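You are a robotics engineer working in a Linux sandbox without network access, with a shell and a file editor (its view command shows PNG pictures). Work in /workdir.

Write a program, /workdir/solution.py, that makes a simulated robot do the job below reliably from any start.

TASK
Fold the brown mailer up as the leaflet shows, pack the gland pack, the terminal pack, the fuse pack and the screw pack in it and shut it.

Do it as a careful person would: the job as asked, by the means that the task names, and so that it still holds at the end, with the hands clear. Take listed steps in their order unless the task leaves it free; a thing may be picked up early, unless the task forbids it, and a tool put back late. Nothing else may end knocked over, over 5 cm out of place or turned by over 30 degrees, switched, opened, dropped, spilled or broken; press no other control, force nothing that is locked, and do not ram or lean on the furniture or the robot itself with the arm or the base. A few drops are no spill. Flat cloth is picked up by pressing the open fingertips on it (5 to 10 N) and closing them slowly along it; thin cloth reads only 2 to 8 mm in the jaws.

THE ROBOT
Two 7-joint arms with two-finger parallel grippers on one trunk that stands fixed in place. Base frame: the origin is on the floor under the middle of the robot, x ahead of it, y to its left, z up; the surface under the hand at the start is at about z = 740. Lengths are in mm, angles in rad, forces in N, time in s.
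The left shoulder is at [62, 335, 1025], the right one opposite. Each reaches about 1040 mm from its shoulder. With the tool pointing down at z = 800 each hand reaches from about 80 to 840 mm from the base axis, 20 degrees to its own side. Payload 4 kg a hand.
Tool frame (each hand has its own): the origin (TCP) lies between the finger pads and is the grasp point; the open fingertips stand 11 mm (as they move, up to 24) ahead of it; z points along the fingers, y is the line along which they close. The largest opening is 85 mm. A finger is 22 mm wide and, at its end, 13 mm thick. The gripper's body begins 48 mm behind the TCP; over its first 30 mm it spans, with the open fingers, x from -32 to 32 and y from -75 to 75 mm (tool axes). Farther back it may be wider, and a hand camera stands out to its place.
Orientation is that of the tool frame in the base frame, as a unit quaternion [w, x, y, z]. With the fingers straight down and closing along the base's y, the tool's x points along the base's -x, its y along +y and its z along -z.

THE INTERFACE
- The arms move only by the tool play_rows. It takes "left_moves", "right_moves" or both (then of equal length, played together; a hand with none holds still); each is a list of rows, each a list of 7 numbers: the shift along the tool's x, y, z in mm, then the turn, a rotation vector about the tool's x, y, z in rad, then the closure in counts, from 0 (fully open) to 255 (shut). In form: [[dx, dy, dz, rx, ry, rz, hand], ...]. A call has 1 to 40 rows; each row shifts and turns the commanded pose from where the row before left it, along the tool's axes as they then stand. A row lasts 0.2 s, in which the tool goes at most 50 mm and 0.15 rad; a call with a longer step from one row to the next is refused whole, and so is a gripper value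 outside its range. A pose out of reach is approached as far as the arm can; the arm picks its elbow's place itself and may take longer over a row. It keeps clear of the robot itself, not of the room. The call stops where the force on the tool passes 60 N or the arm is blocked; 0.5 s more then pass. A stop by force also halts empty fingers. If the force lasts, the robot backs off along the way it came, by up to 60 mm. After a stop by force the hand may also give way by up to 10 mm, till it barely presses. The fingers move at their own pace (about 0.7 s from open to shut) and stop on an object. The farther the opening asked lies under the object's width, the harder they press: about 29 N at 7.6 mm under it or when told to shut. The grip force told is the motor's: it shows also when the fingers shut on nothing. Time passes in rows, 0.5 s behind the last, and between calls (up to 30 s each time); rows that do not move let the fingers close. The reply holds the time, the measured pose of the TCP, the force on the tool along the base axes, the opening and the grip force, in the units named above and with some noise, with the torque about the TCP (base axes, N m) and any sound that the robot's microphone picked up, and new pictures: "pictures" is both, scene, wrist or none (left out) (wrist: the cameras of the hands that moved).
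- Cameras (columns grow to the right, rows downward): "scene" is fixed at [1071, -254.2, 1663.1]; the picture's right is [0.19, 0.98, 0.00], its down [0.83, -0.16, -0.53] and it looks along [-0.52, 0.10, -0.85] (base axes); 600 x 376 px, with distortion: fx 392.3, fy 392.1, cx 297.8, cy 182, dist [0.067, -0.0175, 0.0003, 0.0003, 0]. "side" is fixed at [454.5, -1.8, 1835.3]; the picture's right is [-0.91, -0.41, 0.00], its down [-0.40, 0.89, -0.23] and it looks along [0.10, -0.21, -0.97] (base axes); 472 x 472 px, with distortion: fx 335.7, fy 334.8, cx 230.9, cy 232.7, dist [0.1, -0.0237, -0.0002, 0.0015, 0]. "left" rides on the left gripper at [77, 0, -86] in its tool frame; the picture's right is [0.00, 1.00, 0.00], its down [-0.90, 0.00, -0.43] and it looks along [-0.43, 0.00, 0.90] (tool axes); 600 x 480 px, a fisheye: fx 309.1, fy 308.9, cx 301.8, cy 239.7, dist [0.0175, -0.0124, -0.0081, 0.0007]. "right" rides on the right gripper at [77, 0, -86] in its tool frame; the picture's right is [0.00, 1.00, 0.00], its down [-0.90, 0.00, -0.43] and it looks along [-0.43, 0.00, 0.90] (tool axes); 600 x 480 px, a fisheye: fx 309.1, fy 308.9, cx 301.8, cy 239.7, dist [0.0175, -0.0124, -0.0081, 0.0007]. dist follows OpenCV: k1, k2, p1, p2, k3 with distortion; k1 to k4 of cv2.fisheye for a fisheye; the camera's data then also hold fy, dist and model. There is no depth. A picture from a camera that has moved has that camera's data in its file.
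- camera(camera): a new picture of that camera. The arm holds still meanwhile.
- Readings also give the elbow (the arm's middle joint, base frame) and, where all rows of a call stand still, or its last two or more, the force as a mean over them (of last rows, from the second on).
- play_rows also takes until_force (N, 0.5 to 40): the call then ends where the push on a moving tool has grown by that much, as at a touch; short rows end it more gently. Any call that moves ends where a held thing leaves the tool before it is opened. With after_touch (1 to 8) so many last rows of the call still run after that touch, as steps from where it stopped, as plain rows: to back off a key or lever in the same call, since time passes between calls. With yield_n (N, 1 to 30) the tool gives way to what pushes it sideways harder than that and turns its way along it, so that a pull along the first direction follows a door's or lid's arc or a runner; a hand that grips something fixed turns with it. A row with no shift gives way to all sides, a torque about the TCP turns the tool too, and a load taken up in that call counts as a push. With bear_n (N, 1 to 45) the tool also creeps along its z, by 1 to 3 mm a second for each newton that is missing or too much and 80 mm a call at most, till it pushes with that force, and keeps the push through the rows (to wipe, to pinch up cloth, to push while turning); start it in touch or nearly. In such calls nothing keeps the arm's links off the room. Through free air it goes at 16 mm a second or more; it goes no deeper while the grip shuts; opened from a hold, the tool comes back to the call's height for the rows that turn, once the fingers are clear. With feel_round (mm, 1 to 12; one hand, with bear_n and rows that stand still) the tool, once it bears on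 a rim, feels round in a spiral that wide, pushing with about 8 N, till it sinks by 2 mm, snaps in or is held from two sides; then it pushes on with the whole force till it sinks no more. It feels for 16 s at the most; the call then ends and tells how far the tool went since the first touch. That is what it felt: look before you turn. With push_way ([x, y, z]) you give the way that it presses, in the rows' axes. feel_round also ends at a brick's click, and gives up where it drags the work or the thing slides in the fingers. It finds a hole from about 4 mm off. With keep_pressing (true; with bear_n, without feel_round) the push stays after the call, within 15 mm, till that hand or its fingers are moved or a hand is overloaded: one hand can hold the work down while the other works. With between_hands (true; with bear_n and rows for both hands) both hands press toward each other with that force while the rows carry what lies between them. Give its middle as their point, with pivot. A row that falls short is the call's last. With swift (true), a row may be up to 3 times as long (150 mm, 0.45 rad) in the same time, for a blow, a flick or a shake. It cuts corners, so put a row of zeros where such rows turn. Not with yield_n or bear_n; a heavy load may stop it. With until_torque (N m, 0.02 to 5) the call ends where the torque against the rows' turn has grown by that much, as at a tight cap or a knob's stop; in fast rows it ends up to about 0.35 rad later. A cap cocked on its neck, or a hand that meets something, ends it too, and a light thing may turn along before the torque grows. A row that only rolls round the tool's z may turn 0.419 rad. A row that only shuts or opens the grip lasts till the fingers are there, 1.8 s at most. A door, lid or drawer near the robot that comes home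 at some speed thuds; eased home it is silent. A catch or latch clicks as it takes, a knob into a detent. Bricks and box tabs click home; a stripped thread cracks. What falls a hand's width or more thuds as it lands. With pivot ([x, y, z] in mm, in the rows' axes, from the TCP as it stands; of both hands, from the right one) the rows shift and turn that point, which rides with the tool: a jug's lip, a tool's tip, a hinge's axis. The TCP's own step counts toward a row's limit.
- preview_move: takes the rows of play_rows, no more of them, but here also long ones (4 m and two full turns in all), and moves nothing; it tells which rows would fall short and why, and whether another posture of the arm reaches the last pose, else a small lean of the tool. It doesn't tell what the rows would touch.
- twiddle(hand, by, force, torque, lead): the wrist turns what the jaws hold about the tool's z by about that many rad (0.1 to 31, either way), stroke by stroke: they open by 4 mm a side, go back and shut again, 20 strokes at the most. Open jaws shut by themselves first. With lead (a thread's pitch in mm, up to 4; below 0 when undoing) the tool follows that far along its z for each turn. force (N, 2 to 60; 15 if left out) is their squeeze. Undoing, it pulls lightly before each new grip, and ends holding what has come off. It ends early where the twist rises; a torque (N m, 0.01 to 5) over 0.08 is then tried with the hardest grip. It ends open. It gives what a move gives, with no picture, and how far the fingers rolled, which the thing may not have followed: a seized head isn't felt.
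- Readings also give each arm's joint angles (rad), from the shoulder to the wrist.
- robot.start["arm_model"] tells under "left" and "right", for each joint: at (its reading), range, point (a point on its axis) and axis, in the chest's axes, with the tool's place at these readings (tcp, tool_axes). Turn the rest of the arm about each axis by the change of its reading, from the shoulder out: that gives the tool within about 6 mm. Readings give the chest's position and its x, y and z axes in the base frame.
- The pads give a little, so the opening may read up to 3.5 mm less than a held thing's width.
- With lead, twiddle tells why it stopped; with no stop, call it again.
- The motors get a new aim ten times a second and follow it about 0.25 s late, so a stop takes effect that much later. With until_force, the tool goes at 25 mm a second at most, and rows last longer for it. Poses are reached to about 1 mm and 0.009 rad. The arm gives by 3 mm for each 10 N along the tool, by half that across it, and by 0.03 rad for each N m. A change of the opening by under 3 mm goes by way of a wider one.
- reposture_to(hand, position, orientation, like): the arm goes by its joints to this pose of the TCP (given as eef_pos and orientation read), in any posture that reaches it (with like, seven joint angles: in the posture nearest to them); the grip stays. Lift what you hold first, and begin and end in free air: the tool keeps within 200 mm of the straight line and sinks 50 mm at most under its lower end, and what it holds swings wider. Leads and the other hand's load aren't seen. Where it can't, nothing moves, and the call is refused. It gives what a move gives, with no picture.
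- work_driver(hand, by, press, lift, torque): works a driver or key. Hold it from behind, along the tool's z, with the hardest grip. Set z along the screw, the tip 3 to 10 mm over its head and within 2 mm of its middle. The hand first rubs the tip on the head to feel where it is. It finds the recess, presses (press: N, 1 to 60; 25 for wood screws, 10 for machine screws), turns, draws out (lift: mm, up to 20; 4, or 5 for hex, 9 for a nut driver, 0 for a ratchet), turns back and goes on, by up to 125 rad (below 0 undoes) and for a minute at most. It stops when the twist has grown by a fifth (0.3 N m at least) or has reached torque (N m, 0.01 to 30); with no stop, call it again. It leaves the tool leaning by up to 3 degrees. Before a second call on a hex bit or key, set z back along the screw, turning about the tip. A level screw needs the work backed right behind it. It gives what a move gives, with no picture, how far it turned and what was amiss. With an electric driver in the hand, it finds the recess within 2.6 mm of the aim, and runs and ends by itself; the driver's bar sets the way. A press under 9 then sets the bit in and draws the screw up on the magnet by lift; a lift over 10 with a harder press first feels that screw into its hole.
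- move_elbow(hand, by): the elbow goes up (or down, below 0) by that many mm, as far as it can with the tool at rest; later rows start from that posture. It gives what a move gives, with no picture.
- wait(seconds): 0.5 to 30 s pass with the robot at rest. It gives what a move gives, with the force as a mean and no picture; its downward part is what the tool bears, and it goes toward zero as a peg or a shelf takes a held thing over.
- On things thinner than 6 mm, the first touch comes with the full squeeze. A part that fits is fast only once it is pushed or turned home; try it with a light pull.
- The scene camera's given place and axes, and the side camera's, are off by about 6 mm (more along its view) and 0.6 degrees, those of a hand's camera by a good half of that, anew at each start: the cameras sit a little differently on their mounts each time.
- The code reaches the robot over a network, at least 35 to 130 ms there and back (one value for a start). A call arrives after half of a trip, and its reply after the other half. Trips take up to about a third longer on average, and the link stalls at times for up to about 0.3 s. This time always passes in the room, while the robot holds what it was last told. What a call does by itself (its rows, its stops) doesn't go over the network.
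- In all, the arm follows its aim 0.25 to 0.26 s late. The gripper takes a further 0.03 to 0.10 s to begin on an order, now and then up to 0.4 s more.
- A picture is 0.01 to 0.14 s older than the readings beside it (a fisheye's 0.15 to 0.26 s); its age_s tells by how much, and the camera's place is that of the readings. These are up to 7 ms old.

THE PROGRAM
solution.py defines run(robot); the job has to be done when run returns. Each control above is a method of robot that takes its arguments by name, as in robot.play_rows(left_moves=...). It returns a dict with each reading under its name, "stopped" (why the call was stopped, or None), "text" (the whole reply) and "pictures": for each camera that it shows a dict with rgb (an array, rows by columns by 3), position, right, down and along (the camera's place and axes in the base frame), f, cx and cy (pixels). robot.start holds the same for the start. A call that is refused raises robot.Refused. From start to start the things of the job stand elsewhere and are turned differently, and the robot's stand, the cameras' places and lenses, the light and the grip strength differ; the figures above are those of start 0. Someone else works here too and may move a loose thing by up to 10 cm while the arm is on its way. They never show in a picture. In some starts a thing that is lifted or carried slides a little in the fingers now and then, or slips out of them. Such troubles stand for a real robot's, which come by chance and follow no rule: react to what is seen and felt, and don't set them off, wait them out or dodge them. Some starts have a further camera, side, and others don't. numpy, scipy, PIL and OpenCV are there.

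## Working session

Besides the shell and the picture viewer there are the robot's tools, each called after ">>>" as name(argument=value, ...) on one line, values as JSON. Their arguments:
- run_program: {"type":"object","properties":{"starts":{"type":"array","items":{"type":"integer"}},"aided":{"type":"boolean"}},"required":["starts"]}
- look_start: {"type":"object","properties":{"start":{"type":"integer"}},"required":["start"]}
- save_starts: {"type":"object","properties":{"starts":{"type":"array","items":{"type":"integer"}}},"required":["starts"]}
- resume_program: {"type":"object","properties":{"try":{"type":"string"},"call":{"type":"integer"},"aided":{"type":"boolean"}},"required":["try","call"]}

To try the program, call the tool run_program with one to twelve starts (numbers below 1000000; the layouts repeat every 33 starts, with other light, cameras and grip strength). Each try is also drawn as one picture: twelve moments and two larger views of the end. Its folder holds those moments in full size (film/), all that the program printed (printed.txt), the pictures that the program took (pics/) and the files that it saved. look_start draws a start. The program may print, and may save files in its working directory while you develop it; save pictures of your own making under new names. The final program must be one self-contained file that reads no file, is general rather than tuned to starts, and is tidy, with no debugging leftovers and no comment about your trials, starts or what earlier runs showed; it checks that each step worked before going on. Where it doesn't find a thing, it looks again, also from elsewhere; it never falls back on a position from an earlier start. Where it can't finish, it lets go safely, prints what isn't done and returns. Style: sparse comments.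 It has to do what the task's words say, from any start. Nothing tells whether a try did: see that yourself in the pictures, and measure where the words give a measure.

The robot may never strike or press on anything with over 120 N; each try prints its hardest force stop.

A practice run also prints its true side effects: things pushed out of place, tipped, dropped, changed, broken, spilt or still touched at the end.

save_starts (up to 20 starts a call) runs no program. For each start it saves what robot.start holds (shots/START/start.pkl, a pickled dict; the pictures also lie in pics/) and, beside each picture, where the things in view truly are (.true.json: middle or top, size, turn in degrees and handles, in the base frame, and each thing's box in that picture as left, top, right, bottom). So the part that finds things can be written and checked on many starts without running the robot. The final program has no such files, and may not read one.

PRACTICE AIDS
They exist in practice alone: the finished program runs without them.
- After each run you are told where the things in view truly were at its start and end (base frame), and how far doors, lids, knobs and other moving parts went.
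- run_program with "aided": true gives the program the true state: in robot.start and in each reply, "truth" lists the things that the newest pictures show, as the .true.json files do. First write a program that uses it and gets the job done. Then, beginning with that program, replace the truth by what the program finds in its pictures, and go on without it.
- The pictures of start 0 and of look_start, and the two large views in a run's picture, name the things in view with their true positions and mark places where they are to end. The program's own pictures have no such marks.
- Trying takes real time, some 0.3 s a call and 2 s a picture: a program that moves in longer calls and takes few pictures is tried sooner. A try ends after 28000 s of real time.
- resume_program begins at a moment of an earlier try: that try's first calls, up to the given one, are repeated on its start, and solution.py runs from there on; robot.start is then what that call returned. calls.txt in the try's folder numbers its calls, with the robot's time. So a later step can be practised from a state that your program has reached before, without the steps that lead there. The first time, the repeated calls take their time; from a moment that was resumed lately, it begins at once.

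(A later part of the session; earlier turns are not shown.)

>>> run_program(starts=[49,54,55,58])

```text
start 49: the program ran to its end; ended at 990 s after 725 calls; force stops 0; side effects: none; picture: runs/080_start49/film.png
truly, at the start (base frame, mm): brown mailer middle [599.0, -20.0, 741.0], turned 4.0 degrees; gland pack middle [636.0, 352.0, 751.0], turned 162.0 degrees; brown mailer inside top [598.0, -16.0, 743.0], turned 4.0 degrees; terminal pack middle [600.0, -247.0, 750.0], turned -162.0 degrees; fuse pack middle [436.0, 231.0, 749.0], turned 123.0 degrees; screw pack middle [569.0, -397.0, 749.0], turned -37.0 degrees; brown mailer left front ear middle [477.0, -124.0, 741.0], turned to -0.0 degrees (shut 90.0, open 0.0); brown mailer front wall middle [606.0, -115.0, 741.0], turned to 0.0 degrees (shut 90.0, open 0.0); brown mailer left lid wing middle [470.0, 162.0, 741.0], turned to 0.0 degrees (shut 90.0, open 0.0); brown mailer left outer wall middle [464.0, -30.0, 741.0], turned to -0.0 degrees (shut 90.0, open 0.0); brown mailer left back ear middle [464.0, 64.0, 741.0], turned to 0.0 degrees (shut 90.0, open 0.0); brown mailer left wall top middle [429.0, -33.0, 741.0], turned to -0.0 degrees (shut 90.0, open 0.0); brown mailer left inner wall middle [395.0, -35.0, 741.0], turned to -0.0 degrees (shut 90.0, open 0.0); brown mailer lid middle [585.0, 169.0, 741.0], turned to 0.0 degrees (shut 90.0, open 0.0); brown mailer back wall middle [592.0, 75.0, 741.0], turned to -0.0 degrees (shut 90.0, open 0.0); brown mailer tuck flap middle [579.0, 259.0, 741.0], turned to -0.0 degrees (shut 90.0, open 0.0)
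truly, at the end (base frame, mm): brown mailer middle [601.0, 83.0, 742.0], turned 5.0 degrees; gland pack middle [608.0, 445.0, 751.0], turned -180.0 degrees; brown mailer inside top [600.0, 87.0, 743.0], turned 5.0 degrees; terminal pack middle [628.0, -61.0, 760.0], turned 172.0 degrees; fuse pack middle [499.0, 484.0, 749.0], turned -180.0 degrees; screw pack middle [608.0, -445.0, 749.0], turned 0.0 degrees; brown mailer lid middle [583.0, 272.0, 742.0], turned to 0.0 degrees (shut 90.0, open 0.0); brown mailer back wall middle [592.0, 178.0, 742.0], turned to -0.0 degrees (shut 90.0, open 0.0); brown mailer left lid wing middle [468.0, 262.0, 742.0], turned to 0.0 degrees (shut 90.0, open 0.0); brown mailer tuck flap middle [575.0, 362.0, 742.0], turned to 0.0 degrees (shut 90.0, open 0.0); brown mailer front wall middle [609.0, -12.0, 742.0], turned to 0.0 degrees (shut 90.0, open 0.0); brown mailer left front ear middle [481.0, -22.0, 742.0], turned to 0.0 degrees (shut 90.0, open 0.0); brown mailer left back ear middle [464.0, 165.0, 742.0], turned to 0.0 degrees (shut 90.0, open 0.0); brown mailer right lid wing middle [698.0, 284.0, 742.0], turned to 0.0 degrees (shut 90.0, open 0.0); brown mailer right back ear middle [720.0, 189.0, 742.0], turned to 0.0 degrees (shut 90.0, open 0.0); brown mailer left outer wall middle [466.0, 71.0, 742.0], turned to -0.0 degrees (shut 90.0, open 0.0)
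truly, parts that move: brown mailer left front ear turns from 90 (shut) to 0 (open) degrees: -0 at the start, -0 to -0 on the way, 0 at the end; brown mailer front wall turns from 90 (shut) to 0 (open) degrees: 0 at the start, 0 to 0 on the way, 0 at the end; brown mailer left lid wing turns from 90 (shut) to 0 (open) degrees: 0 at the start, 0 to 0 on the way, 0 at the end; brown mailer left outer wall turns from 90 (shut) to 0 (open) degrees: -0 at the start, -0 to -0 on the way, -0 at the end; brown mailer left back ear turns from 90 (shut) to 0 (open) degrees: 0 at the start, 0 to 0 on the way, 0 at the end; brown mailer left wall top turns from 90 (shut) to 0 (open) degrees: -0 at the start, -0 to -0 on the way, -0 at the end; brown mailer left inner wall turns from 90 (shut) to 0 (open) degrees: -0 at the start, -0 to -0 on the way, -0 at the end; brown mailer lid turns from 90 (shut) to 0 (open) degrees: 0 at the start, 0 to 0 on the way, 0 at the end
Stopped: the sheet couldn't be brought before the robot. Not done: lay the sheet before the robot, raise the front wall, raise the back wall, fold the left ears in, fold the right ears in, lock the right side wall, lock the left side wall, put the packs in, fold the wings, shut the lid.

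start 54: the program ran to its end; ended at 433 s after 275 calls; force stops 0; side effects: none; picture: runs/080_start54/film.png
truly, at the start (base frame, mm): brown mailer middle [487.0, 82.0, 741.0], turned -56.0 degrees; gland pack middle [461.0, 369.0, 751.0], turned 17.0 degrees; brown mailer inside top [491.0, 84.0, 743.0], turned -56.0 degrees; terminal pack middle [675.0, -175.0, 750.0], turned 4.0 degrees; fuse pack middle [561.0, 390.0, 749.0], turned -65.0 degrees; screw pack middle [429.0, -153.0, 749.0], turned -43.0 degrees; brown mailer left back ear middle [493.0, 241.0, 741.0], turned to 0.0 degrees (shut 90.0, open 0.0); brown mailer right front ear middle [482.0, -77.0, 741.0], turned to -0.0 degrees (shut 90.0, open 0.0); brown mailer left wall top middle [392.0, 222.0, 741.0], turned to 0.0 degrees (shut 90.0, open 0.0); brown mailer left outer wall middle [411.0, 194.0, 741.0], turned to 0.0 degrees (shut 90.0, open 0.0); brown mailer left inner wall middle [372.0, 251.0, 741.0], turned to 0.0 degrees (shut 90.0, open 0.0); brown mailer left lid wing middle [580.0, 285.0, 741.0], turned to 0.0 degrees (shut 90.0, open 0.0); brown mailer right outer wall middle [563.0, -29.0, 741.0], turned to 0.0 degrees (shut 90.0, open 0.0); brown mailer front wall middle [409.0, 28.0, 741.0], turned to 0.0 degrees (shut 90.0, open 0.0); brown mailer right wall top middle [583.0, -58.0, 741.0], turned to 0.0 degrees (shut 90.0, open 0.0); brown mailer back wall middle [566.0, 136.0, 741.0], turned to -0.0 degrees (shut 90.0, open 0.0)
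truly, at the end (base frame, mm): brown mailer middle [537.0, -1.0, 742.0], turned 0.0 degrees; gland pack middle [625.0, 485.0, 751.0], turned 90.0 degrees; brown mailer inside top [537.0, 3.0, 743.0], turned 0.0 degrees; terminal pack middle [610.0, -445.0, 750.0], turned 0.0 degrees; fuse pack middle [510.0, 490.0, 749.0], turned 0.0 degrees; screw pack middle [501.0, -485.0, 749.0], turned 0.0 degrees; brown mailer lid middle [536.0, 188.0, 741.0], turned to 0.0 degrees (shut 90.0, open 0.0); brown mailer tuck flap middle [535.0, 278.0, 741.0], turned to 0.0 degrees (shut 90.0, open 0.0); brown mailer back wall middle [536.0, 94.0, 742.0], turned to -0.0 degrees (shut 90.0, open 0.0); brown mailer front wall middle [538.0, -97.0, 742.0], turned to 0.0 degrees (shut 90.0, open 0.0); brown mailer right lid wing middle [651.0, 190.0, 742.0], turned to 0.0 degrees (shut 90.0, open 0.0); brown mailer left lid wing middle [420.0, 188.0, 742.0], turned to 0.0 degrees (shut 90.0, open 0.0); brown mailer left front ear middle [409.0, -97.0, 742.0], turned to 0.1 degrees (shut 90.0, open 0.0); brown mailer right back ear middle [665.0, 94.0, 742.0], turned to 0.1 degrees (shut 90.0, open 0.0); brown mailer left back ear middle [408.0, 92.0, 742.0], turned to 0.2 degrees (shut 90.0, open 0.0); brown mailer right front ear middle [667.0, -95.0, 742.0], turned to 0.1 degrees (shut 90.0, open 0.0)
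truly, parts that move: brown mailer left back ear turns from 90 (shut) to 0 (open) degrees: 0 at the start, 0 to 0.2 on the way, 0.2 at the end; brown mailer right front ear turns from 90 (shut) to 0 (open) degrees: -0 at the start, -0 to 0.1 on the way, 0.1 at the end; brown mailer left wall top turns from 90 (shut) to 0 (open) degrees: 0 at the start, 0 to 0.2 on the way, 0.2 at the end; brown mailer left outer wall turns from 90 (shut) to 0 (open) degrees: 0 at the start, 0 to 0 on the way, -0 at the end; brown mailer left inner wall turns from 90 (shut) to 0 (open) degrees: 0 at the start, 0 to 0 on the way, -0 at the end; brown mailer left lid wing turns from 90 (shut) to 0 (open) degrees: 0 at the start, 0 to 0 on the way, 0 at the end; brown mailer right outer wall turns from 90 (shut) to 0 (open) degrees: 0 at the start, 0 to 0 on the way, -0 at the end; brown mailer front wall turns from 90 (shut) to 0 (open) degrees: 0 at the start, 0 to 0 on the way, 0 at the end
Stopped: the sheet couldn't be brought before the robot. Not done: lay the sheet before the robot, raise the front wall, raise the back wall, fold the left ears in, fold the right ears in, lock the right side wall, lock the left side wall, put the packs in, fold the wings, shut the lid.

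start 55: the program ran to its end; ended at 684 s after 388 calls; force stops 0; side effects: none; picture: runs/080_start55/film.png
truly, at the start (base frame, mm): brown mailer middle [423.0, 16.0, 741.0], turned -110.0 degrees; gland pack middle [342.0, 358.0, 751.0], turned -87.0 degrees; brown mailer inside top [426.0, 15.0, 743.0], turned -110.0 degrees; terminal pack middle [543.0, -368.0, 750.0], turned 92.0 degrees; fuse pack middle [624.0, 240.0, 749.0], turned 141.0 degrees; screw pack middle [328.0, -343.0, 749.0], turned 17.0 degrees; brown mailer left wall top middle [480.0, 176.0, 741.0], turned to 0.0 degrees (shut 90.0, open 0.0); brown mailer left inner wall middle [491.0, 208.0, 741.0], turned to 0.0 degrees (shut 90.0, open 0.0); brown mailer left outer wall middle [468.0, 143.0, 741.0], turned to 0.0 degrees (shut 90.0, open 0.0); brown mailer left back ear middle [555.0, 105.0, 741.0], turned to 0.0 degrees (shut 90.0, open 0.0); brown mailer left front ear middle [377.0, 169.0, 741.0], turned to -0.0 degrees (shut 90.0, open 0.0); brown mailer right back ear middle [468.0, -137.0, 741.0], turned to 0.0 degrees (shut 90.0, open 0.0); brown mailer right lid wing middle [563.0, -157.0, 741.0], turned to 0.0 degrees (shut 90.0, open 0.0); brown mailer left lid wing middle [641.0, 60.0, 741.0], turned to 0.0 degrees (shut 90.0, open 0.0); brown mailer back wall middle [513.0, -16.0, 741.0], turned to -0.0 degrees (shut 90.0, open 0.0); brown mailer right inner wall middle [354.0, -176.0, 741.0], turned to 0.0 degrees (shut 90.0, open 0.0)
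truly, at the end (base frame, mm): brown mailer left wall top middle [463.0, -100.0, 805.0], turned to 90.0 degrees (shut 90.0, open 0.0); brown mailer right wall top middle [470.0, 100.0, 804.0], turned to 91.7 degrees (shut 90.0, open 0.0); brown mailer left outer wall middle [463.0, -103.0, 773.0], turned to 89.6 degrees (shut 90.0, open 0.0); brown mailer right outer wall middle [470.0, 104.0, 773.0], turned to 89.6 degrees (shut 90.0, open 0.0); brown mailer left lid wing middle [459.0, -93.0, 781.0], turned to 87.9 degrees (shut 90.0, open 0.0); brown mailer right lid wing middle [465.0, 93.0, 780.0], turned to 89.0 degrees (shut 90.0, open 0.0); brown mailer left inner wall middle [463.0, -97.0, 773.0], turned to 90.4 degrees (shut 90.0, open 0.0); brown mailer right inner wall middle [470.0, 96.0, 773.0], turned to 87.6 degrees (shut 90.0, open 0.0); brown mailer lid middle [461.0, 0.0, 804.0], turned to 94.2 degrees (shut 90.0, open 0.0); brown mailer back wall middle [401.0, 2.0, 773.0], turned to 86.1 degrees (shut 90.0, open 0.0); brown mailer tuck flap middle [525.0, -2.0, 776.0], turned to 85.1 degrees (shut 90.0, open 0.0); brown mailer front wall middle [530.0, -2.0, 773.0], turned to 91.2 degrees (shut 90.0, open 0.0)
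truly, parts that move: brown mailer left wall top turns from 90 (shut) to 0 (open) degrees: 0 at the start, -0.4 to 98.6 on the way, 90 at the end; brown mailer left inner wall turns from 90 (shut) to 0 (open) degrees: 0 at the start, 0 to 109.3 on the way, 90.4 at the end; brown mailer left outer wall turns from 90 (shut) to 0 (open) degrees: 0 at the start, -0.1 to 90.5 on the way, 89.6 at the end; brown mailer left back ear turns from 90 (shut) to 0 (open) degrees: 0 at the start, -34.9 to 156 on the way, 90 at the end; brown mailer left front ear turns from 90 (shut) to 0 (open) degrees: -0 at the start, -30.2 to 160.8 on the way, 90 at the end; brown mailer right back ear turns from 90 (shut) to 0 (open) degrees: 0 at the start, -34.9 to 156.5 on the way, 89.5 at the end; brown mailer right lid wing turns from 90 (shut) to 0 (open) degrees: 0 at the start, -0.5 to 94.9 on the way, 89 at the end; brown mailer left lid wing turns from 90 (shut) to 0 (open) degrees: 0 at the start, 0 to 94.8 on the way, 87.9 at the end
The mailer is folded, packed and shut.

start 58: the program ran to its end; ended at 688 s after 391 calls; force stops 0; side effects: none; picture: runs/080_start58/film.png
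truly, at the start (base frame, mm): brown mailer middle [541.0, -91.0, 741.0], turned 130.0 degrees; gland pack middle [456.0, 442.0, 751.0], turned -25.0 degrees; brown mailer inside top [538.0, -93.0, 743.0], turned 130.0 degrees; terminal pack middle [706.0, -339.0, 750.0], turned 22.0 degrees; fuse pack middle [513.0, 212.0, 749.0], turned 57.0 degrees; screw pack middle [516.0, -394.0, 749.0], turned -123.0 degrees; brown mailer right front ear middle [531.0, 68.0, 741.0], turned to -0.0 degrees (shut 90.0, open 0.0); brown mailer left back ear middle [550.0, -250.0, 741.0], turned to 0.0 degrees (shut 90.0, open 0.0); brown mailer back wall middle [467.0, -152.0, 741.0], turned to -0.0 degrees (shut 90.0, open 0.0); brown mailer left lid wing middle [468.0, -301.0, 741.0], turned to 0.0 degrees (shut 90.0, open 0.0); brown mailer lid middle [395.0, -212.0, 741.0], turned to -0.0 degrees (shut 90.0, open 0.0); brown mailer right inner wall middle [410.0, 66.0, 741.0], turned to 0.0 degrees (shut 90.0, open 0.0); brown mailer right wall top middle [432.0, 40.0, 741.0], turned to 0.0 degrees (shut 90.0, open 0.0); brown mailer left outer wall middle [627.0, -195.0, 741.0], turned to 0.0 degrees (shut 90.0, open 0.0); brown mailer right outer wall middle [454.0, 13.0, 741.0], turned to 0.0 degrees (shut 90.0, open 0.0); brown mailer left wall top middle [649.0, -222.0, 741.0], turned to 0.0 degrees (shut 90.0, open 0.0)
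truly, at the end (base frame, mm): brown mailer middle [466.0, 0.0, 741.0], turned 89.0 degrees; brown mailer right wall top middle [467.0, 101.0, 805.0], turned to 89.6 degrees (shut 90.0, open 0.0); brown mailer left wall top middle [465.0, -100.0, 804.0], turned to 92.2 degrees (shut 90.0, open 0.0); brown mailer right outer wall middle [467.0, 104.0, 773.0], turned to 89.6 degrees (shut 90.0, open 0.0); brown mailer left outer wall middle [465.0, -103.0, 773.0], turned to 89.6 degrees (shut 90.0, open 0.0); brown mailer right lid wing middle [463.0, 93.0, 781.0], turned to 89.0 degrees (shut 90.0, open 0.0); brown mailer left lid wing middle [461.0, -92.0, 781.0], turned to 88.8 degrees (shut 90.0, open 0.0); brown mailer right inner wall middle [467.0, 97.0, 774.0], turned to 89.8 degrees (shut 90.0, open 0.0); brown mailer left inner wall middle [465.0, -96.0, 773.0], turned to 87.4 degrees (shut 90.0, open 0.0); brown mailer right front ear middle [502.0, 100.0, 771.0], turned to 89.6 degrees (shut 90.0, open 0.0); brown mailer lid middle [461.0, 0.0, 805.0], turned to 93.5 degrees (shut 90.0, open 0.0); brown mailer back wall middle [400.0, 1.0, 773.0], turned to 86.3 degrees (shut 90.0, open 0.0); brown mailer tuck flap middle [525.0, 0.0, 777.0], turned to 85.8 degrees (shut 90.0, open 0.0); brown mailer front wall middle [529.0, 0.0, 773.0], turned to 91.2 degrees (shut 90.0, open 0.0)
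truly, parts that move: brown mailer right front ear turns from 90 (shut) to 0 (open) degrees: -0 at the start, -27.9 to 161 on the way, 89.6 at the end; brown mailer left back ear turns from 90 (shut) to 0 (open) degrees: 0 at the start, -36.1 to 156.6 on the way, 89.6 at the end; brown mailer back wall turns from 90 (shut) to 0 (open) degrees: -0 at the start, -0 to 149.9 on the way, 86.3 at the end; brown mailer left lid wing turns from 90 (shut) to 0 (open) degrees: 0 at the start, 0 to 94.7 on the way, 88.8 at the end; brown mailer lid turns from 90 (shut) to 0 (open) degrees: -0 at the start, -0.2 to 93.5 on the way, 93.5 at the end; brown mailer right inner wall turns from 90 (shut) to 0 (open) degrees: 0 at the start, 0 to 110.1 on the way, 89.8 at the end; brown mailer right wall top turns from 90 (shut) to 0 (open) degrees: 0 at the start, 0 to 98.6 on the way, 89.6 at the end; brown mailer left outer wall turns from 90 (shut) to 0 (open) degrees: 0 at the start, -0.1 to 90.5 on the way, 89.6 at the end
The mailer is folded, packed and shut.
```

```bash
cd /workdir && ls runs | tail -12 && wc -l src/*.py
```

```text
078_start1
078_start28
078_start30
078_start6
079_start44
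079_start47
079_start51
079_start53
080_start49
080_start54
080_start55
080_start58
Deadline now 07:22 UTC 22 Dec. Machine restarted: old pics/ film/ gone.
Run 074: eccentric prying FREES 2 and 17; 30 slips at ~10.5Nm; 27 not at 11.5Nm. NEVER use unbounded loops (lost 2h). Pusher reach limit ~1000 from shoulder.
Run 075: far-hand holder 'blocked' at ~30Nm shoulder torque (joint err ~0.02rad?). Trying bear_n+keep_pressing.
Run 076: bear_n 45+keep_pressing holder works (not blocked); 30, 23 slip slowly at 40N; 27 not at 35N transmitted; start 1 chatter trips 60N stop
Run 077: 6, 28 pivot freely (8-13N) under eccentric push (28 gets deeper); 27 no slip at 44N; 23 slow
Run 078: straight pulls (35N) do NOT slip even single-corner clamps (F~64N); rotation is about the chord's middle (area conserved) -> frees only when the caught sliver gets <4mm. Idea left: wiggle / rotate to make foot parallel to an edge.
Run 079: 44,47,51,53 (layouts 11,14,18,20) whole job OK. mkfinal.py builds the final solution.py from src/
  144 src/a_core.py
  319 src/b_see.py
  321 src/c_fold.py
   64 src/d_pack.py
  441 src/e_job.py
   62 src/z_dev.py
 1351 total
```

```bash
cd /workdir && cat src/e_job.py
```

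```text
HOME = np.array([503.0, 0, 90])
NOOK = np.array([171.3, 75.6, 0])
OUTLINE = spread((0, 0, 0), {}, {name: rim[0][::3] for name, rim in RIMS.items()})[:, :2]
HOLDS = {name: points for name in PANELS if len(points := within(PANELS[name][3], 9, 17))}


def outline(place):
    return OUTLINE @ rz(place[2])[:2, :2].T + place[:2]


class Job:
    def __init__(self, robot):
        self.arms, self.eyes = Arms(robot), Eyes(robot)
        self.folder = Folder(self.arms)
        self.place, self.folds = self.eyes.find_blank(self.eyes.first), {}
        self.packs, self.packed = {}, []

    @property
    def place(self):
        return np.r_[self.folder.centre[:2], self.folder.yaw]

    @place.setter
    def place(self, place):
        self.folder.centre, self.folder.yaw = np.r_[place[:2], TABLE], place[2]

    def attempt(self, step, *args):
        """Whether a step went through; if not, the hands let go."""
        try:
            step(*args)
            return True
        except Trouble as trouble:
            self.folder.show("AGAIN " + str(trouble))
            self.let_go()
            return False

    def let_go(self):
        arms = self.arms
        with suppress(Trouble):
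            arms.move({h: [arms.pose(h) + (counts(min(85, arms.opening(h) + 8)),)] for h in HANDS}, hold=3)
        for h in HANDS:
            p, R = arms.pose(h)
            if p[2] < 940:
                with suppress(Trouble):
                    p = p - 70 * R[:, 2]
                    arms.go(h, (p, R), (np.r_[min(p[0], 600), p[1], 1000], R), step=30)

    def rest(self, *sides):
        self.arms.move({HAND[s]: [(np.array([450.0, s * 340, 960]), tool(0), OPEN)] for s in sides})

    def unwind(self):
        """Rolls the wrists from their stops to the middle of their range."""
        arms, paths = self.arms, {}
        for s, h in HAND.items():
            p, R = np.array([480.0, s * 200, 1010]), arms.pose(h)[1]
            paths[h] = [(p, R), (p, R @ rz(-90 * s * np.sign(arms.last[h + "_joint angles"][6]))), (p, tool(0))]
        arms.move(paths, turn=0.149)
        arms.raise_elbows()

    def survey(self):
        """Looks the table over with the hands rolled both ways, which also shows how the cameras sit."""
        arms, eyes, (x, y, _), views = self.arms, self.eyes, self.place, []
        spot = {s: np.array([np.clip(x, 470, 560), np.clip(y, -80, 80) + s * 190, 980]) for s in SIDES}
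        for az in (-85, 85):
            arms.move({HAND[s]: [(spot[s], tool(0), OPEN)] for s in SIDES}, turn=0.149)
            arms.move({HAND[s]: [(spot[s], tool(s * az))] for s in SIDES}, turn=0.149, hold=2)
            views += eyes.look(*HANDS)
        views += eyes.look(*eyes.fixed)
        self.place = eyes.find_blank(views)
        self.room = Room(views, self.place)
        self.leaflet = eyes.find_leaflet(views, [(self.room.stand + 20, y, 0) for y in (-120, 120)])
        self.place = eyes.fit(views, self.place, {}, {}, calibrate=not self.caught())[0]; self.report("survey")
        self.room = Room(views, self.place); log("ROOM", self.room.edge, self.room.ends, self.room.stand, self.room.overlap(outline(self.place)).max().round())
        self.spot_packs(views)

    def caught(self):
        depth, across = self.on_leaflet(outline(self.place)).T
        log("DEPTH %.0f" % depth[abs(across) < 220].max(), I(self.leaflet), I(self.place))
        return depth[abs(across) < 220].max() > -3

    def spot_packs(self, views):
        allowed = self.room.open(15)
        for pack in PACKS:
            near, score = self.eyes.spot_pack(views, pack, allowed)
            if score > 0.6 and pack not in self.packed:
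                self.packs[pack] = near
                allowed = allowed & (cdist(SPOTS, [near])[:, 0] > 40)
        log("SPOT", *self.packs.values())

    def others(self, pack):
        return np.array([at for name, at in self.packs.items() if name != pack] + [(0, 0)])

    def side_of(self, pack):
        """Each hand takes the two packs that lie nearer to it, as long as it reaches them."""
        ys = {name: self.packs.get(name, (0, 0))[1] for name in PACKS}
        left = ys[pack] > 0 if abs(ys[pack]) > 150 else pack in sorted(ys, key=ys.get)[2:]
        return 1 if left else -1

    def look_round(self):
        self.rest(*SIDES)
        self.arms.move({HAND[s]: [(np.array([480.0, s * 330, 1060]), tool(0))] for s in SIDES}, hold=2)
        self.spot_packs(self.eyes.look(*HANDS, *self.eyes.fixed))

    def sight(self, hand, pack):
        """Hovers over a pack till it is seen to lie right below."""
        for _ in range(5):
            if pack in self.packs:
                aim = self.packs[pack]
                self.arms.go(hand, reaching(hand, (*aim, TABLE + 120), 0, OPEN_TIP) + (OPEN,), hold=2)
                view, = self.eyes.look(hand)
                allowed = self.room.open(0) & (cdist(SPOTS, [aim])[:, 0] < 150) & (cdist(SPOTS, self.others(pack)).min(1) > 36)
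                near, score = self.eyes.spot_pack([view], pack, allowed)
                place, misfit = self.eyes.fit_pack(view, pack, near); self.report_pack(pack, place, score, misfit)
                if score > 0.15 and misfit < 0.35:
                    self.packs[pack] = place[:2]
                    if np.linalg.norm(place[:2] - aim) < 30:
                        return place
                    continue
            self.look_round()
        raise Trouble(f"the {pack} wasn't found")

    def legs(self):
        """The way to slide the flat sheet home: for each leg, the nooks to hold it by and the places it passes."""
        (x, y, yaw), room, legs = self.place, self.room, []
        off = wrap(yaw - HOME[2])
        for goal in (0,) if abs(off) < 98 else (90 * np.sign(off), 0):
            nook = NOOK * (1, 1 if wrap((off + goal) / 2, 180) < 0 else -1, 1)
            path = []
            for yaw in HOME[2] + np.linspace(off, goal, int(abs(goal - off) / 7) + 2):
                nearest = room.edge + max(100, 24 + abs((rz(yaw) @ nook)[0]))
                farthest = room.stand - 25 - outline(np.r_[0, 0, yaw])[:, 0].max()
                path.append(np.r_[min(max(HOME[0], nearest), farthest), HOME[1], yaw])
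            start = np.r_[x, y, path[0][2]]
            legs.append((nook, [start, np.r_[min(x, path[0][0]), start[1:]], *path]))
            (x, y, _), off = path[-1], goal
        return legs

    def in_the_way(self, points, margin=0):
        """Which of the points the sheet would sweep over, or the hands as they fold it."""
        places = [place for _, path in self.legs() for a, b in zip(path, path[1:]) for place in np.linspace(a, b, 4)]
        swept = cKDTree(np.vstack([outline(place) for place in places])).query(points, distance_upper_bound=90)[0] < 55 + margin
        x, y = abs(points - HOME[:2]).T - margin
        return swept | (points[:, 0] < HOME[0] + 180 + margin) & (y < 340) | (x < 85) & (y < 460)

    def park(self, pack):
        side = self.side_of(pack)
        hand = HAND[side]
        self.rest(-side)
        (x, y, yaw), others = self.sight(hand, pack), self.others(pack)

        def elbow_room(grip):
            reach = rz(grip.azimuth(yaw))[:2, 1] * (grip.width / 2 + 20)
            return min(65, cdist([(x, y) + reach, (x, y) - reach], others).min())

        spots = SPOTS[self.room.open(60) & (cdist(SPOTS, others).min(1) > 115) & (cdist(SPOTS, [SHOULDER[hand][:2]])[:, 0] < 675)]
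        spots = spots[~self.in_the_way(spots, 22)]
        if not len(spots):
            raise Trouble(f"there is no room to set the {pack} aside")
        spot = spots[cdist(spots, [(600, side * 450), (x, y)]).dot((1, 0.4)).argmin()]
        grip = max((Grip(hand, pack, across) for across in (True, False)), key=elbow_room)
        grip.pick(self.arms, x, y, yaw, 35)
        grip.put(self.arms, *spot)
        self.packs[pack] = spot

    def misplaced(self, pack):
        if pack not in self.packs:
            return True
        at = self.packs[pack][None]
        return self.in_the_way(at)[0] or cdist(at, self.others(pack)).min() < 92

    def slide(self):
        """Slides the sheet along the next leg, with a fingertip in each of two opposite nooks of its outline."""
        arms, (nook, path) = self.arms, self.legs()[0]
        facing = wrap((path[0][2] + path[-1][2]) / 2, 180)

        def poses(place, height, gap=0, squeeze=0):
            Q, found = rz(place[2]), {}
            for corner in (nook, -nook):
                hand = HAND[1 if (Q @ corner)[1] > 0 else -1]
                point = np.r_[place[:2], TABLE + height] + Q @ (corner + gap * np.sign(corner))
                p, R = reaching(hand, point, wrap(place[2] - facing, 180) + facing, TIP)
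                found[hand] = p + arms.give(hand, -squeeze * Q @ corner / np.linalg.norm(corner), R), R, SHUT
            return found

        def through(*stops, **options):
            arms.move({h: [poses(*stop)[h] for stop in stops] for h in HANDS}, **options)

        through((path[0], 80, 12))
        arms.raise_elbows()
        through((path[0], 30, 12), hold=2)
        self.glance(*HANDS)
        shift = np.r_[self.place[:2] - path[0][:2], wrap(self.place[2] - path[0][2])]
        if np.any(abs(shift) > (35, 35, 12)):
            return through((path[0], 120, 12))
        path[0] = path[0] + shift
        through((path[0], 8, 12), (path[0], -3.5, 12), step=9); self.folder.show("down")
        through((path[0], -3.5, 0, 4), step=5, hold=1); self.folder.show("squeeze")
        if max(arms.pose(h)[0][2] + TIP * arms.pose(h)[1][2, 2] - poses(path[0], 0)[h][0][2] - TIP * arms.aim[h][1][2, 2] for h in HANDS) < 1.6:
            through(*[(place, -3.5, 0, 4) for place in path], step=22, hold=2); self.folder.show("carried")
            self.place = path[0] = path[-1]
        through((path[0], -1), (path[0], -1, 4), (path[0], 120, 6), step=20)

    def glance(self, *cameras):
        views = self.eyes.look(*self.eyes.fixed, *cameras)
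        self.place = self.eyes.fit(views, self.eyes.find_blank(views), {}, {})[0]; self.report("glance")

    def on_leaflet(self, points):
        """The points as depth past the leaflet's foot and place along it."""
        return (points - self.leaflet[:2]) @ rz(self.leaflet[2])[:2, :2]

    def leverage(self):
        """Where to hold the sheet and where to push the leaflet, so that the caught part is twisted out.
        Gives the holding hand's side, the two places and the length of the push."""
        def caught_of(names, slack):
            rim = self.on_leaflet(spread(self.place, {}, {name: RIMS[name][0] for name in names}, names)[:, :2])
            return rim[(abs(rim[:, 1]) < 225) & (rim[:, 0] > -slack)]

        def wrist(side, points, azimuth, length):
            return np.linalg.norm(points + length * np.transpose(cs(azimuth)) - SHOULDER[HAND[side]][:2], axis=1)

        caught, wings = caught_of(PANELS, 14), caught_of([("wing", s) for s in SIDES], 6)
        caught = caught[caught[:, 0] > min(-4, caught[:, 0].max() - 8)]
        holds, options = spread(self.place, {}, HOLDS, HOLDS)[:, :2], []
        for end, across, side in product(SIDES, range(-198, 199, 18), SIDES):
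            pivot, push = end * (end * caught[:, 1]).min(), self.leaflet[:2] + across * rz(self.leaflet[2])[:2, 1]
            length, heading = np.linalg.norm(push - holds, axis=1), np.degrees(np.arctan2(*(push - holds).T[::-1]))
            slant, _ = cs(heading - self.leaflet[2])
            stroke = np.clip(738 - wrist(-side, push, heading + 180 + side * 30, 257), 0, 125)
            gain = end * (across - pivot) * slant - 2 * ((caught - (0, pivot)) @ rz(end * 25)[:2, :2].T)[:, 0].max()
            gain += 150 * (len(wings) and end * (wings[:, 1].mean() - pivot) > 30)
            fit = (length > 245) & (slant > 0.92) & (stroke > 25) & (wrist(side, holds, heading + side * 45, 85) < 705)
            options += [(score, side, hold, push, way) for score, hold, way in zip((gain + 0.8 * stroke)[fit], holds[fit], stroke[fit])]
        if not options:
            raise Lost("the sheet is caught in the leaflet, out of reach")
        best = max(options, key=lambda option: option[0]); log("LEVER", I(self.leaflet), "depth %.0f from %.0f to %.0f" % (caught[:, 0].max(), caught[:, 1].min(), caught[:, 1].max()), "score %.0f" % best[0], best[1], I(best[2]), I(best[3]), round(best[4]))
        return best[1:]

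    def pry(self):
        """Holds the sheet down and pushes the leaflet away from it, with no more force than it takes."""
        arms, (side, hold, push, stroke) = self.arms, self.leverage()
        holder, pusher, heading = HAND[side], HAND[-side], np.degrees(np.arctan2(*(push - hold)[::-1]))
        way, aside = rz(heading)[:, 0], -side * rz(heading)[:, 1]

        def holding(height, force=(0, 0, 0)):
            R = tool(heading + side * 50, 16, heading + side * 45)
            return np.r_[hold, TABLE + height] - R @ (11, 0, TIP) + arms.give(holder, np.array(force), R), R, SHUT

        def pushing(by, height=28, force=0, out=0):
            R = tool(heading + side * 25, 56, heading + 180 + side * 30)
            return np.r_[push, TABLE + height] + by * way + out * aside - R[:, 2] * TIP + arms.give(pusher, force * (way - (0, 0, 0.35)), R), R, SHUT

        arms.move({holder: [holding(110)], pusher: [(np.array([540.0, push[1] - side * 250, 980]), tool(0), OPEN)]}, hold=1)
        x, y, yaw = self.place
        self.glance(*HANDS)
        hold, push = (self.place[:2] + rz(self.place[2] - yaw)[:2, :2] @ (point - (x, y)) for point in (hold, push))
        arms.go(holder, holding(15))
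        arms.go(holder, holding(4, (0, 0, -10)), step=10)
        arms.bear(holder, 40, (0, 0, -1), 5, keep_pressing=True); self.folder.show("held")
        arms.go(pusher, pushing(-60, 110, out=60), pushing(-25))
        for force in (15, 22, 27, 32, 36, *[40] * 8):
            arms.bear(pusher, force, way + (0, 0, 0.1), 6)
            gone = way @ (arms.pose(pusher)[0] - pushing(0)[0])
            log("push %.0f at %.0f t%.1f" % (force, gone, arms.last["time_s"]), I(arms.force(pusher)), I(arms.force(holder)), I(arms.pose(holder)[0]), truth(arms.last) and (truth(arms.last)["centre"], truth(arms.last)["yaw"]))
            if gone > stroke - 15:
                break
        self.folder.show("pushed")
        self.let_go()

    def free_sheet(self):
        self.unwind()
        self.survey()
        for _ in range(4):
            if self.caught():
                self.attempt(self.pry)
                self.survey()
        if self.caught():
            raise Trouble("the sheet is stuck fast under the leaflet")

    def bring_home(self):
        for _ in range(14):
            off = np.r_[self.place[:2] - HOME[:2], wrap(self.place[2] - HOME[2])]
            if any(map(self.misplaced, PACKS)):
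                for pack in filter(self.misplaced, PACKS):
                    any(self.attempt(self.park, pack) for _ in range(3))
            elif np.any(abs(off - (2, 0, 0)) > (6, 12, 2.5)):
                self.attempt(self.slide)
            else:
                return
            self.survey()
        raise Trouble("the sheet couldn't be brought before the robot")

    def look(self, hinges=(), sides=SIDES):
        """Finds the mailer anew, and the folds of those hinges that may be far from where they should be."""
        f, eyes = self.folder, self.eyes
        doubt = {name: 3 for name in ("front", "back", "lid") if name in self.folds} | dict.fromkeys(hinges, 8)
        for post in ((215, -60, 230), (270, -90, 290)):
            self.arms.move({HAND[s]: [f.pose(s, post, az=OUT, lean=20) + (OPEN,)] for s in sides}, hold=2)
            views = eyes.look(*[HAND[s] for s in sides], *eyes.fixed)
            self.place, self.folds, agreeing = eyes.fit(views, *eyes.match(views, self.place, self.folds, hinges), doubt, reaches=(8, 5, 4, 3)); self.report("look")
            if agreeing > 260:
                return views
        raise Lost("the mailer doesn't lie as it should")

    def fold(self, what, act, goals, slack, sides=SIDES):
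        """Does a step till the hinges are seen to stand at their goals."""
        for _ in range(3):
            self.seen, self.folds = self.folds, self.folds | goals
            try:
                act()
                self.look(slack, sides)
            except Trouble as trouble:
                self.folder.show("AGAIN " + str(trouble))
                self.let_go()
                self.look(slack)
                continue
            if all(abs(self.folds[name] - goals[name]) < slack[name] for name in slack):
                return
            self.folder.show("AGAIN " + what)
        raise Trouble(f"the {what} didn't fold")

    def raise_front(self):
        self.look()
        self.fold("front wall", lambda: self.folder.front_wall(160), {"front": 87, ("front ear", 1): -12, ("front ear", -1): -12}, {"front": 9})

    def raise_back(self):
        self.fold("back wall", lambda: self.folder.back_wall(162), {"back": 92, "lid": 5}, {"back": 11})

    def fold_ears(self, s):
        def act():
            f.hold_front(-s)
            f.ears(s, 160)
            f.free_front(-s)

        f, ears = self.folder, [("front ear", s), ("back ear", s)]
        self.fold("ears", act, dict.fromkeys(ears, 90) | {"back": 82}, dict.fromkeys(ears, 30) | {"back": 30})

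    def roll_side(self, s):
        def act():
            clicks = self.arms.clicks
            f.hold_front(-s)
            if max(self.seen.get(wall, 0) for wall in walls) > 20:
                f.flatten_side(s)
            f.prop_back(s)
            f.side_wall(s)
            f.lock_side(s)
            f.seat_side(s, clicks)
            f.free_front(-s)

        f, walls = self.folder, [("outer", s), ("top", s), ("inner", s)]
        self.fold("side wall", act, dict.fromkeys(walls, 90) | {"back": 86}, dict(zip(walls, (10, 35, 35))))

    def slots(self):
        order = sorted(PACKS, key=lambda pack: -self.packs[pack][1])
        pairs = {s: sorted(order[::s][:2], key=lambda pack: -s * PACKS[pack][0]) for s in SIDES}
        return [(pairs[s][i], s, min(76 - PACKS[pairs[s][i]][0] / 2, 45), row * (3.5 + PACKS[pairs[s][i]][1] / 2)) for i, row in enumerate((1, -1)) for s in SIDES]

    def make_room(self, pack, side):
        """Keeps the mailer in the middle, unless the hand needs that room to pick up a pack."""
        y = side * np.clip(side * self.packs[pack][1] - 250, -160, 0)
        if abs(y - self.place[1]) > 25:
            self.rest(side)
            self.folder.drag(-side, y)
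            self.look()

    def stow(self, pack, side, u, v):
        hand = HAND[side]
        self.make_room(pack, side)
        self.rest(-side)
        grip = Grip(hand, pack, off=max(v - 14, 0))
        grip.pick(self.arms, *self.sight(hand, pack), 80)
        grip.stow(self.folder, side, u, v)

    def holds(self, pack):
        """Whether the pack shows in the mailer; if not, it is looked for."""
        views, (length, width, height) = self.look()[:2], PACKS[pack]
        floor = plane(np.arange(-84, 85, 4), np.arange(-52, 53, 4), height + 3) @ rz(self.place[2]).T + (*self.place[:2], 0)
        log("HOLDS", pack, I([view.sample(view.coloured(pack), floor).sum() * 16 / length / width for view in views]))
        if max(view.sample(view.coloured(pack), floor).sum() for view in views) * 16 > 0.5 * length * width:
            return True
        self.look_round()
        return np.all(abs((self.packs[pack] - self.place[:2]) @ rz(self.place[2])[:2, :2]) < (90, 55))

    def fill(self):
        self.look_round()
        for pack, *slot in self.slots():
            for _ in range(5):
                self.attempt(self.stow, pack, *slot)
                if self.holds(pack):
                    self.packed.append(pack)
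                    del self.packs[pack]
                    break
            else:
                raise Trouble(f"the {pack} didn't get in")

    def fold_wings(self):
        def act():
            f.both(lambda s: [f.pose(s, (190, 0, 230), az=OUT, lean=12)])
            self.arms.raise_elbows()
            f.wings()
            f.lower_lid(1)

        f, wings = self.folder, [("wing", s) for s in SIDES]
        self.fold("wings", act, dict.fromkeys(wings, 88) | {"back": 91, "lid": 65}, dict.fromkeys(wings, 25) | {"lid": 20}, [1])

    def shut(self):
        def act():
            f.tuck(1)
            f.tuck_in(1)
            f.press_lid(1)

        f = self.folder
        self.fold("lid", act, {"back": 86, "lid": 93, "tuck": 86}, {"lid": 6, "tuck": 20})
        self.rest(*SIDES)

    def steps(self):
        return [("free the sheet", self.free_sheet),
                ("lay the sheet before the robot", self.bring_home),
                ("raise the front wall", self.raise_front),
                ("raise the back wall", self.raise_back),
                ("fold the left ears in", lambda: self.fold_ears(1)),
                ("fold the right ears in", lambda: self.fold_ears(-1)),
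                ("lock the right side wall", lambda: self.roll_side(-1)),
                ("lock the left side wall", lambda: self.roll_side(1)),
                ("put the packs in", self.fill),
                ("fold the wings", self.fold_wings),
                ("shut the lid", self.shut)]


def run(robot):
    job = Job(robot)
    steps = job.steps()
    for i, (_, step) in enumerate(steps):
        try:
            step()
        except (Trouble, Lost, robot.Refused) as trouble:
            print(f"Stopped: {trouble}. Not done: {', '.join(name for name, _ in steps[i:])}.")
            with suppress(robot.Refused):
                job.let_go()
            return
    print("The mailer is folded, packed and shut.")
```

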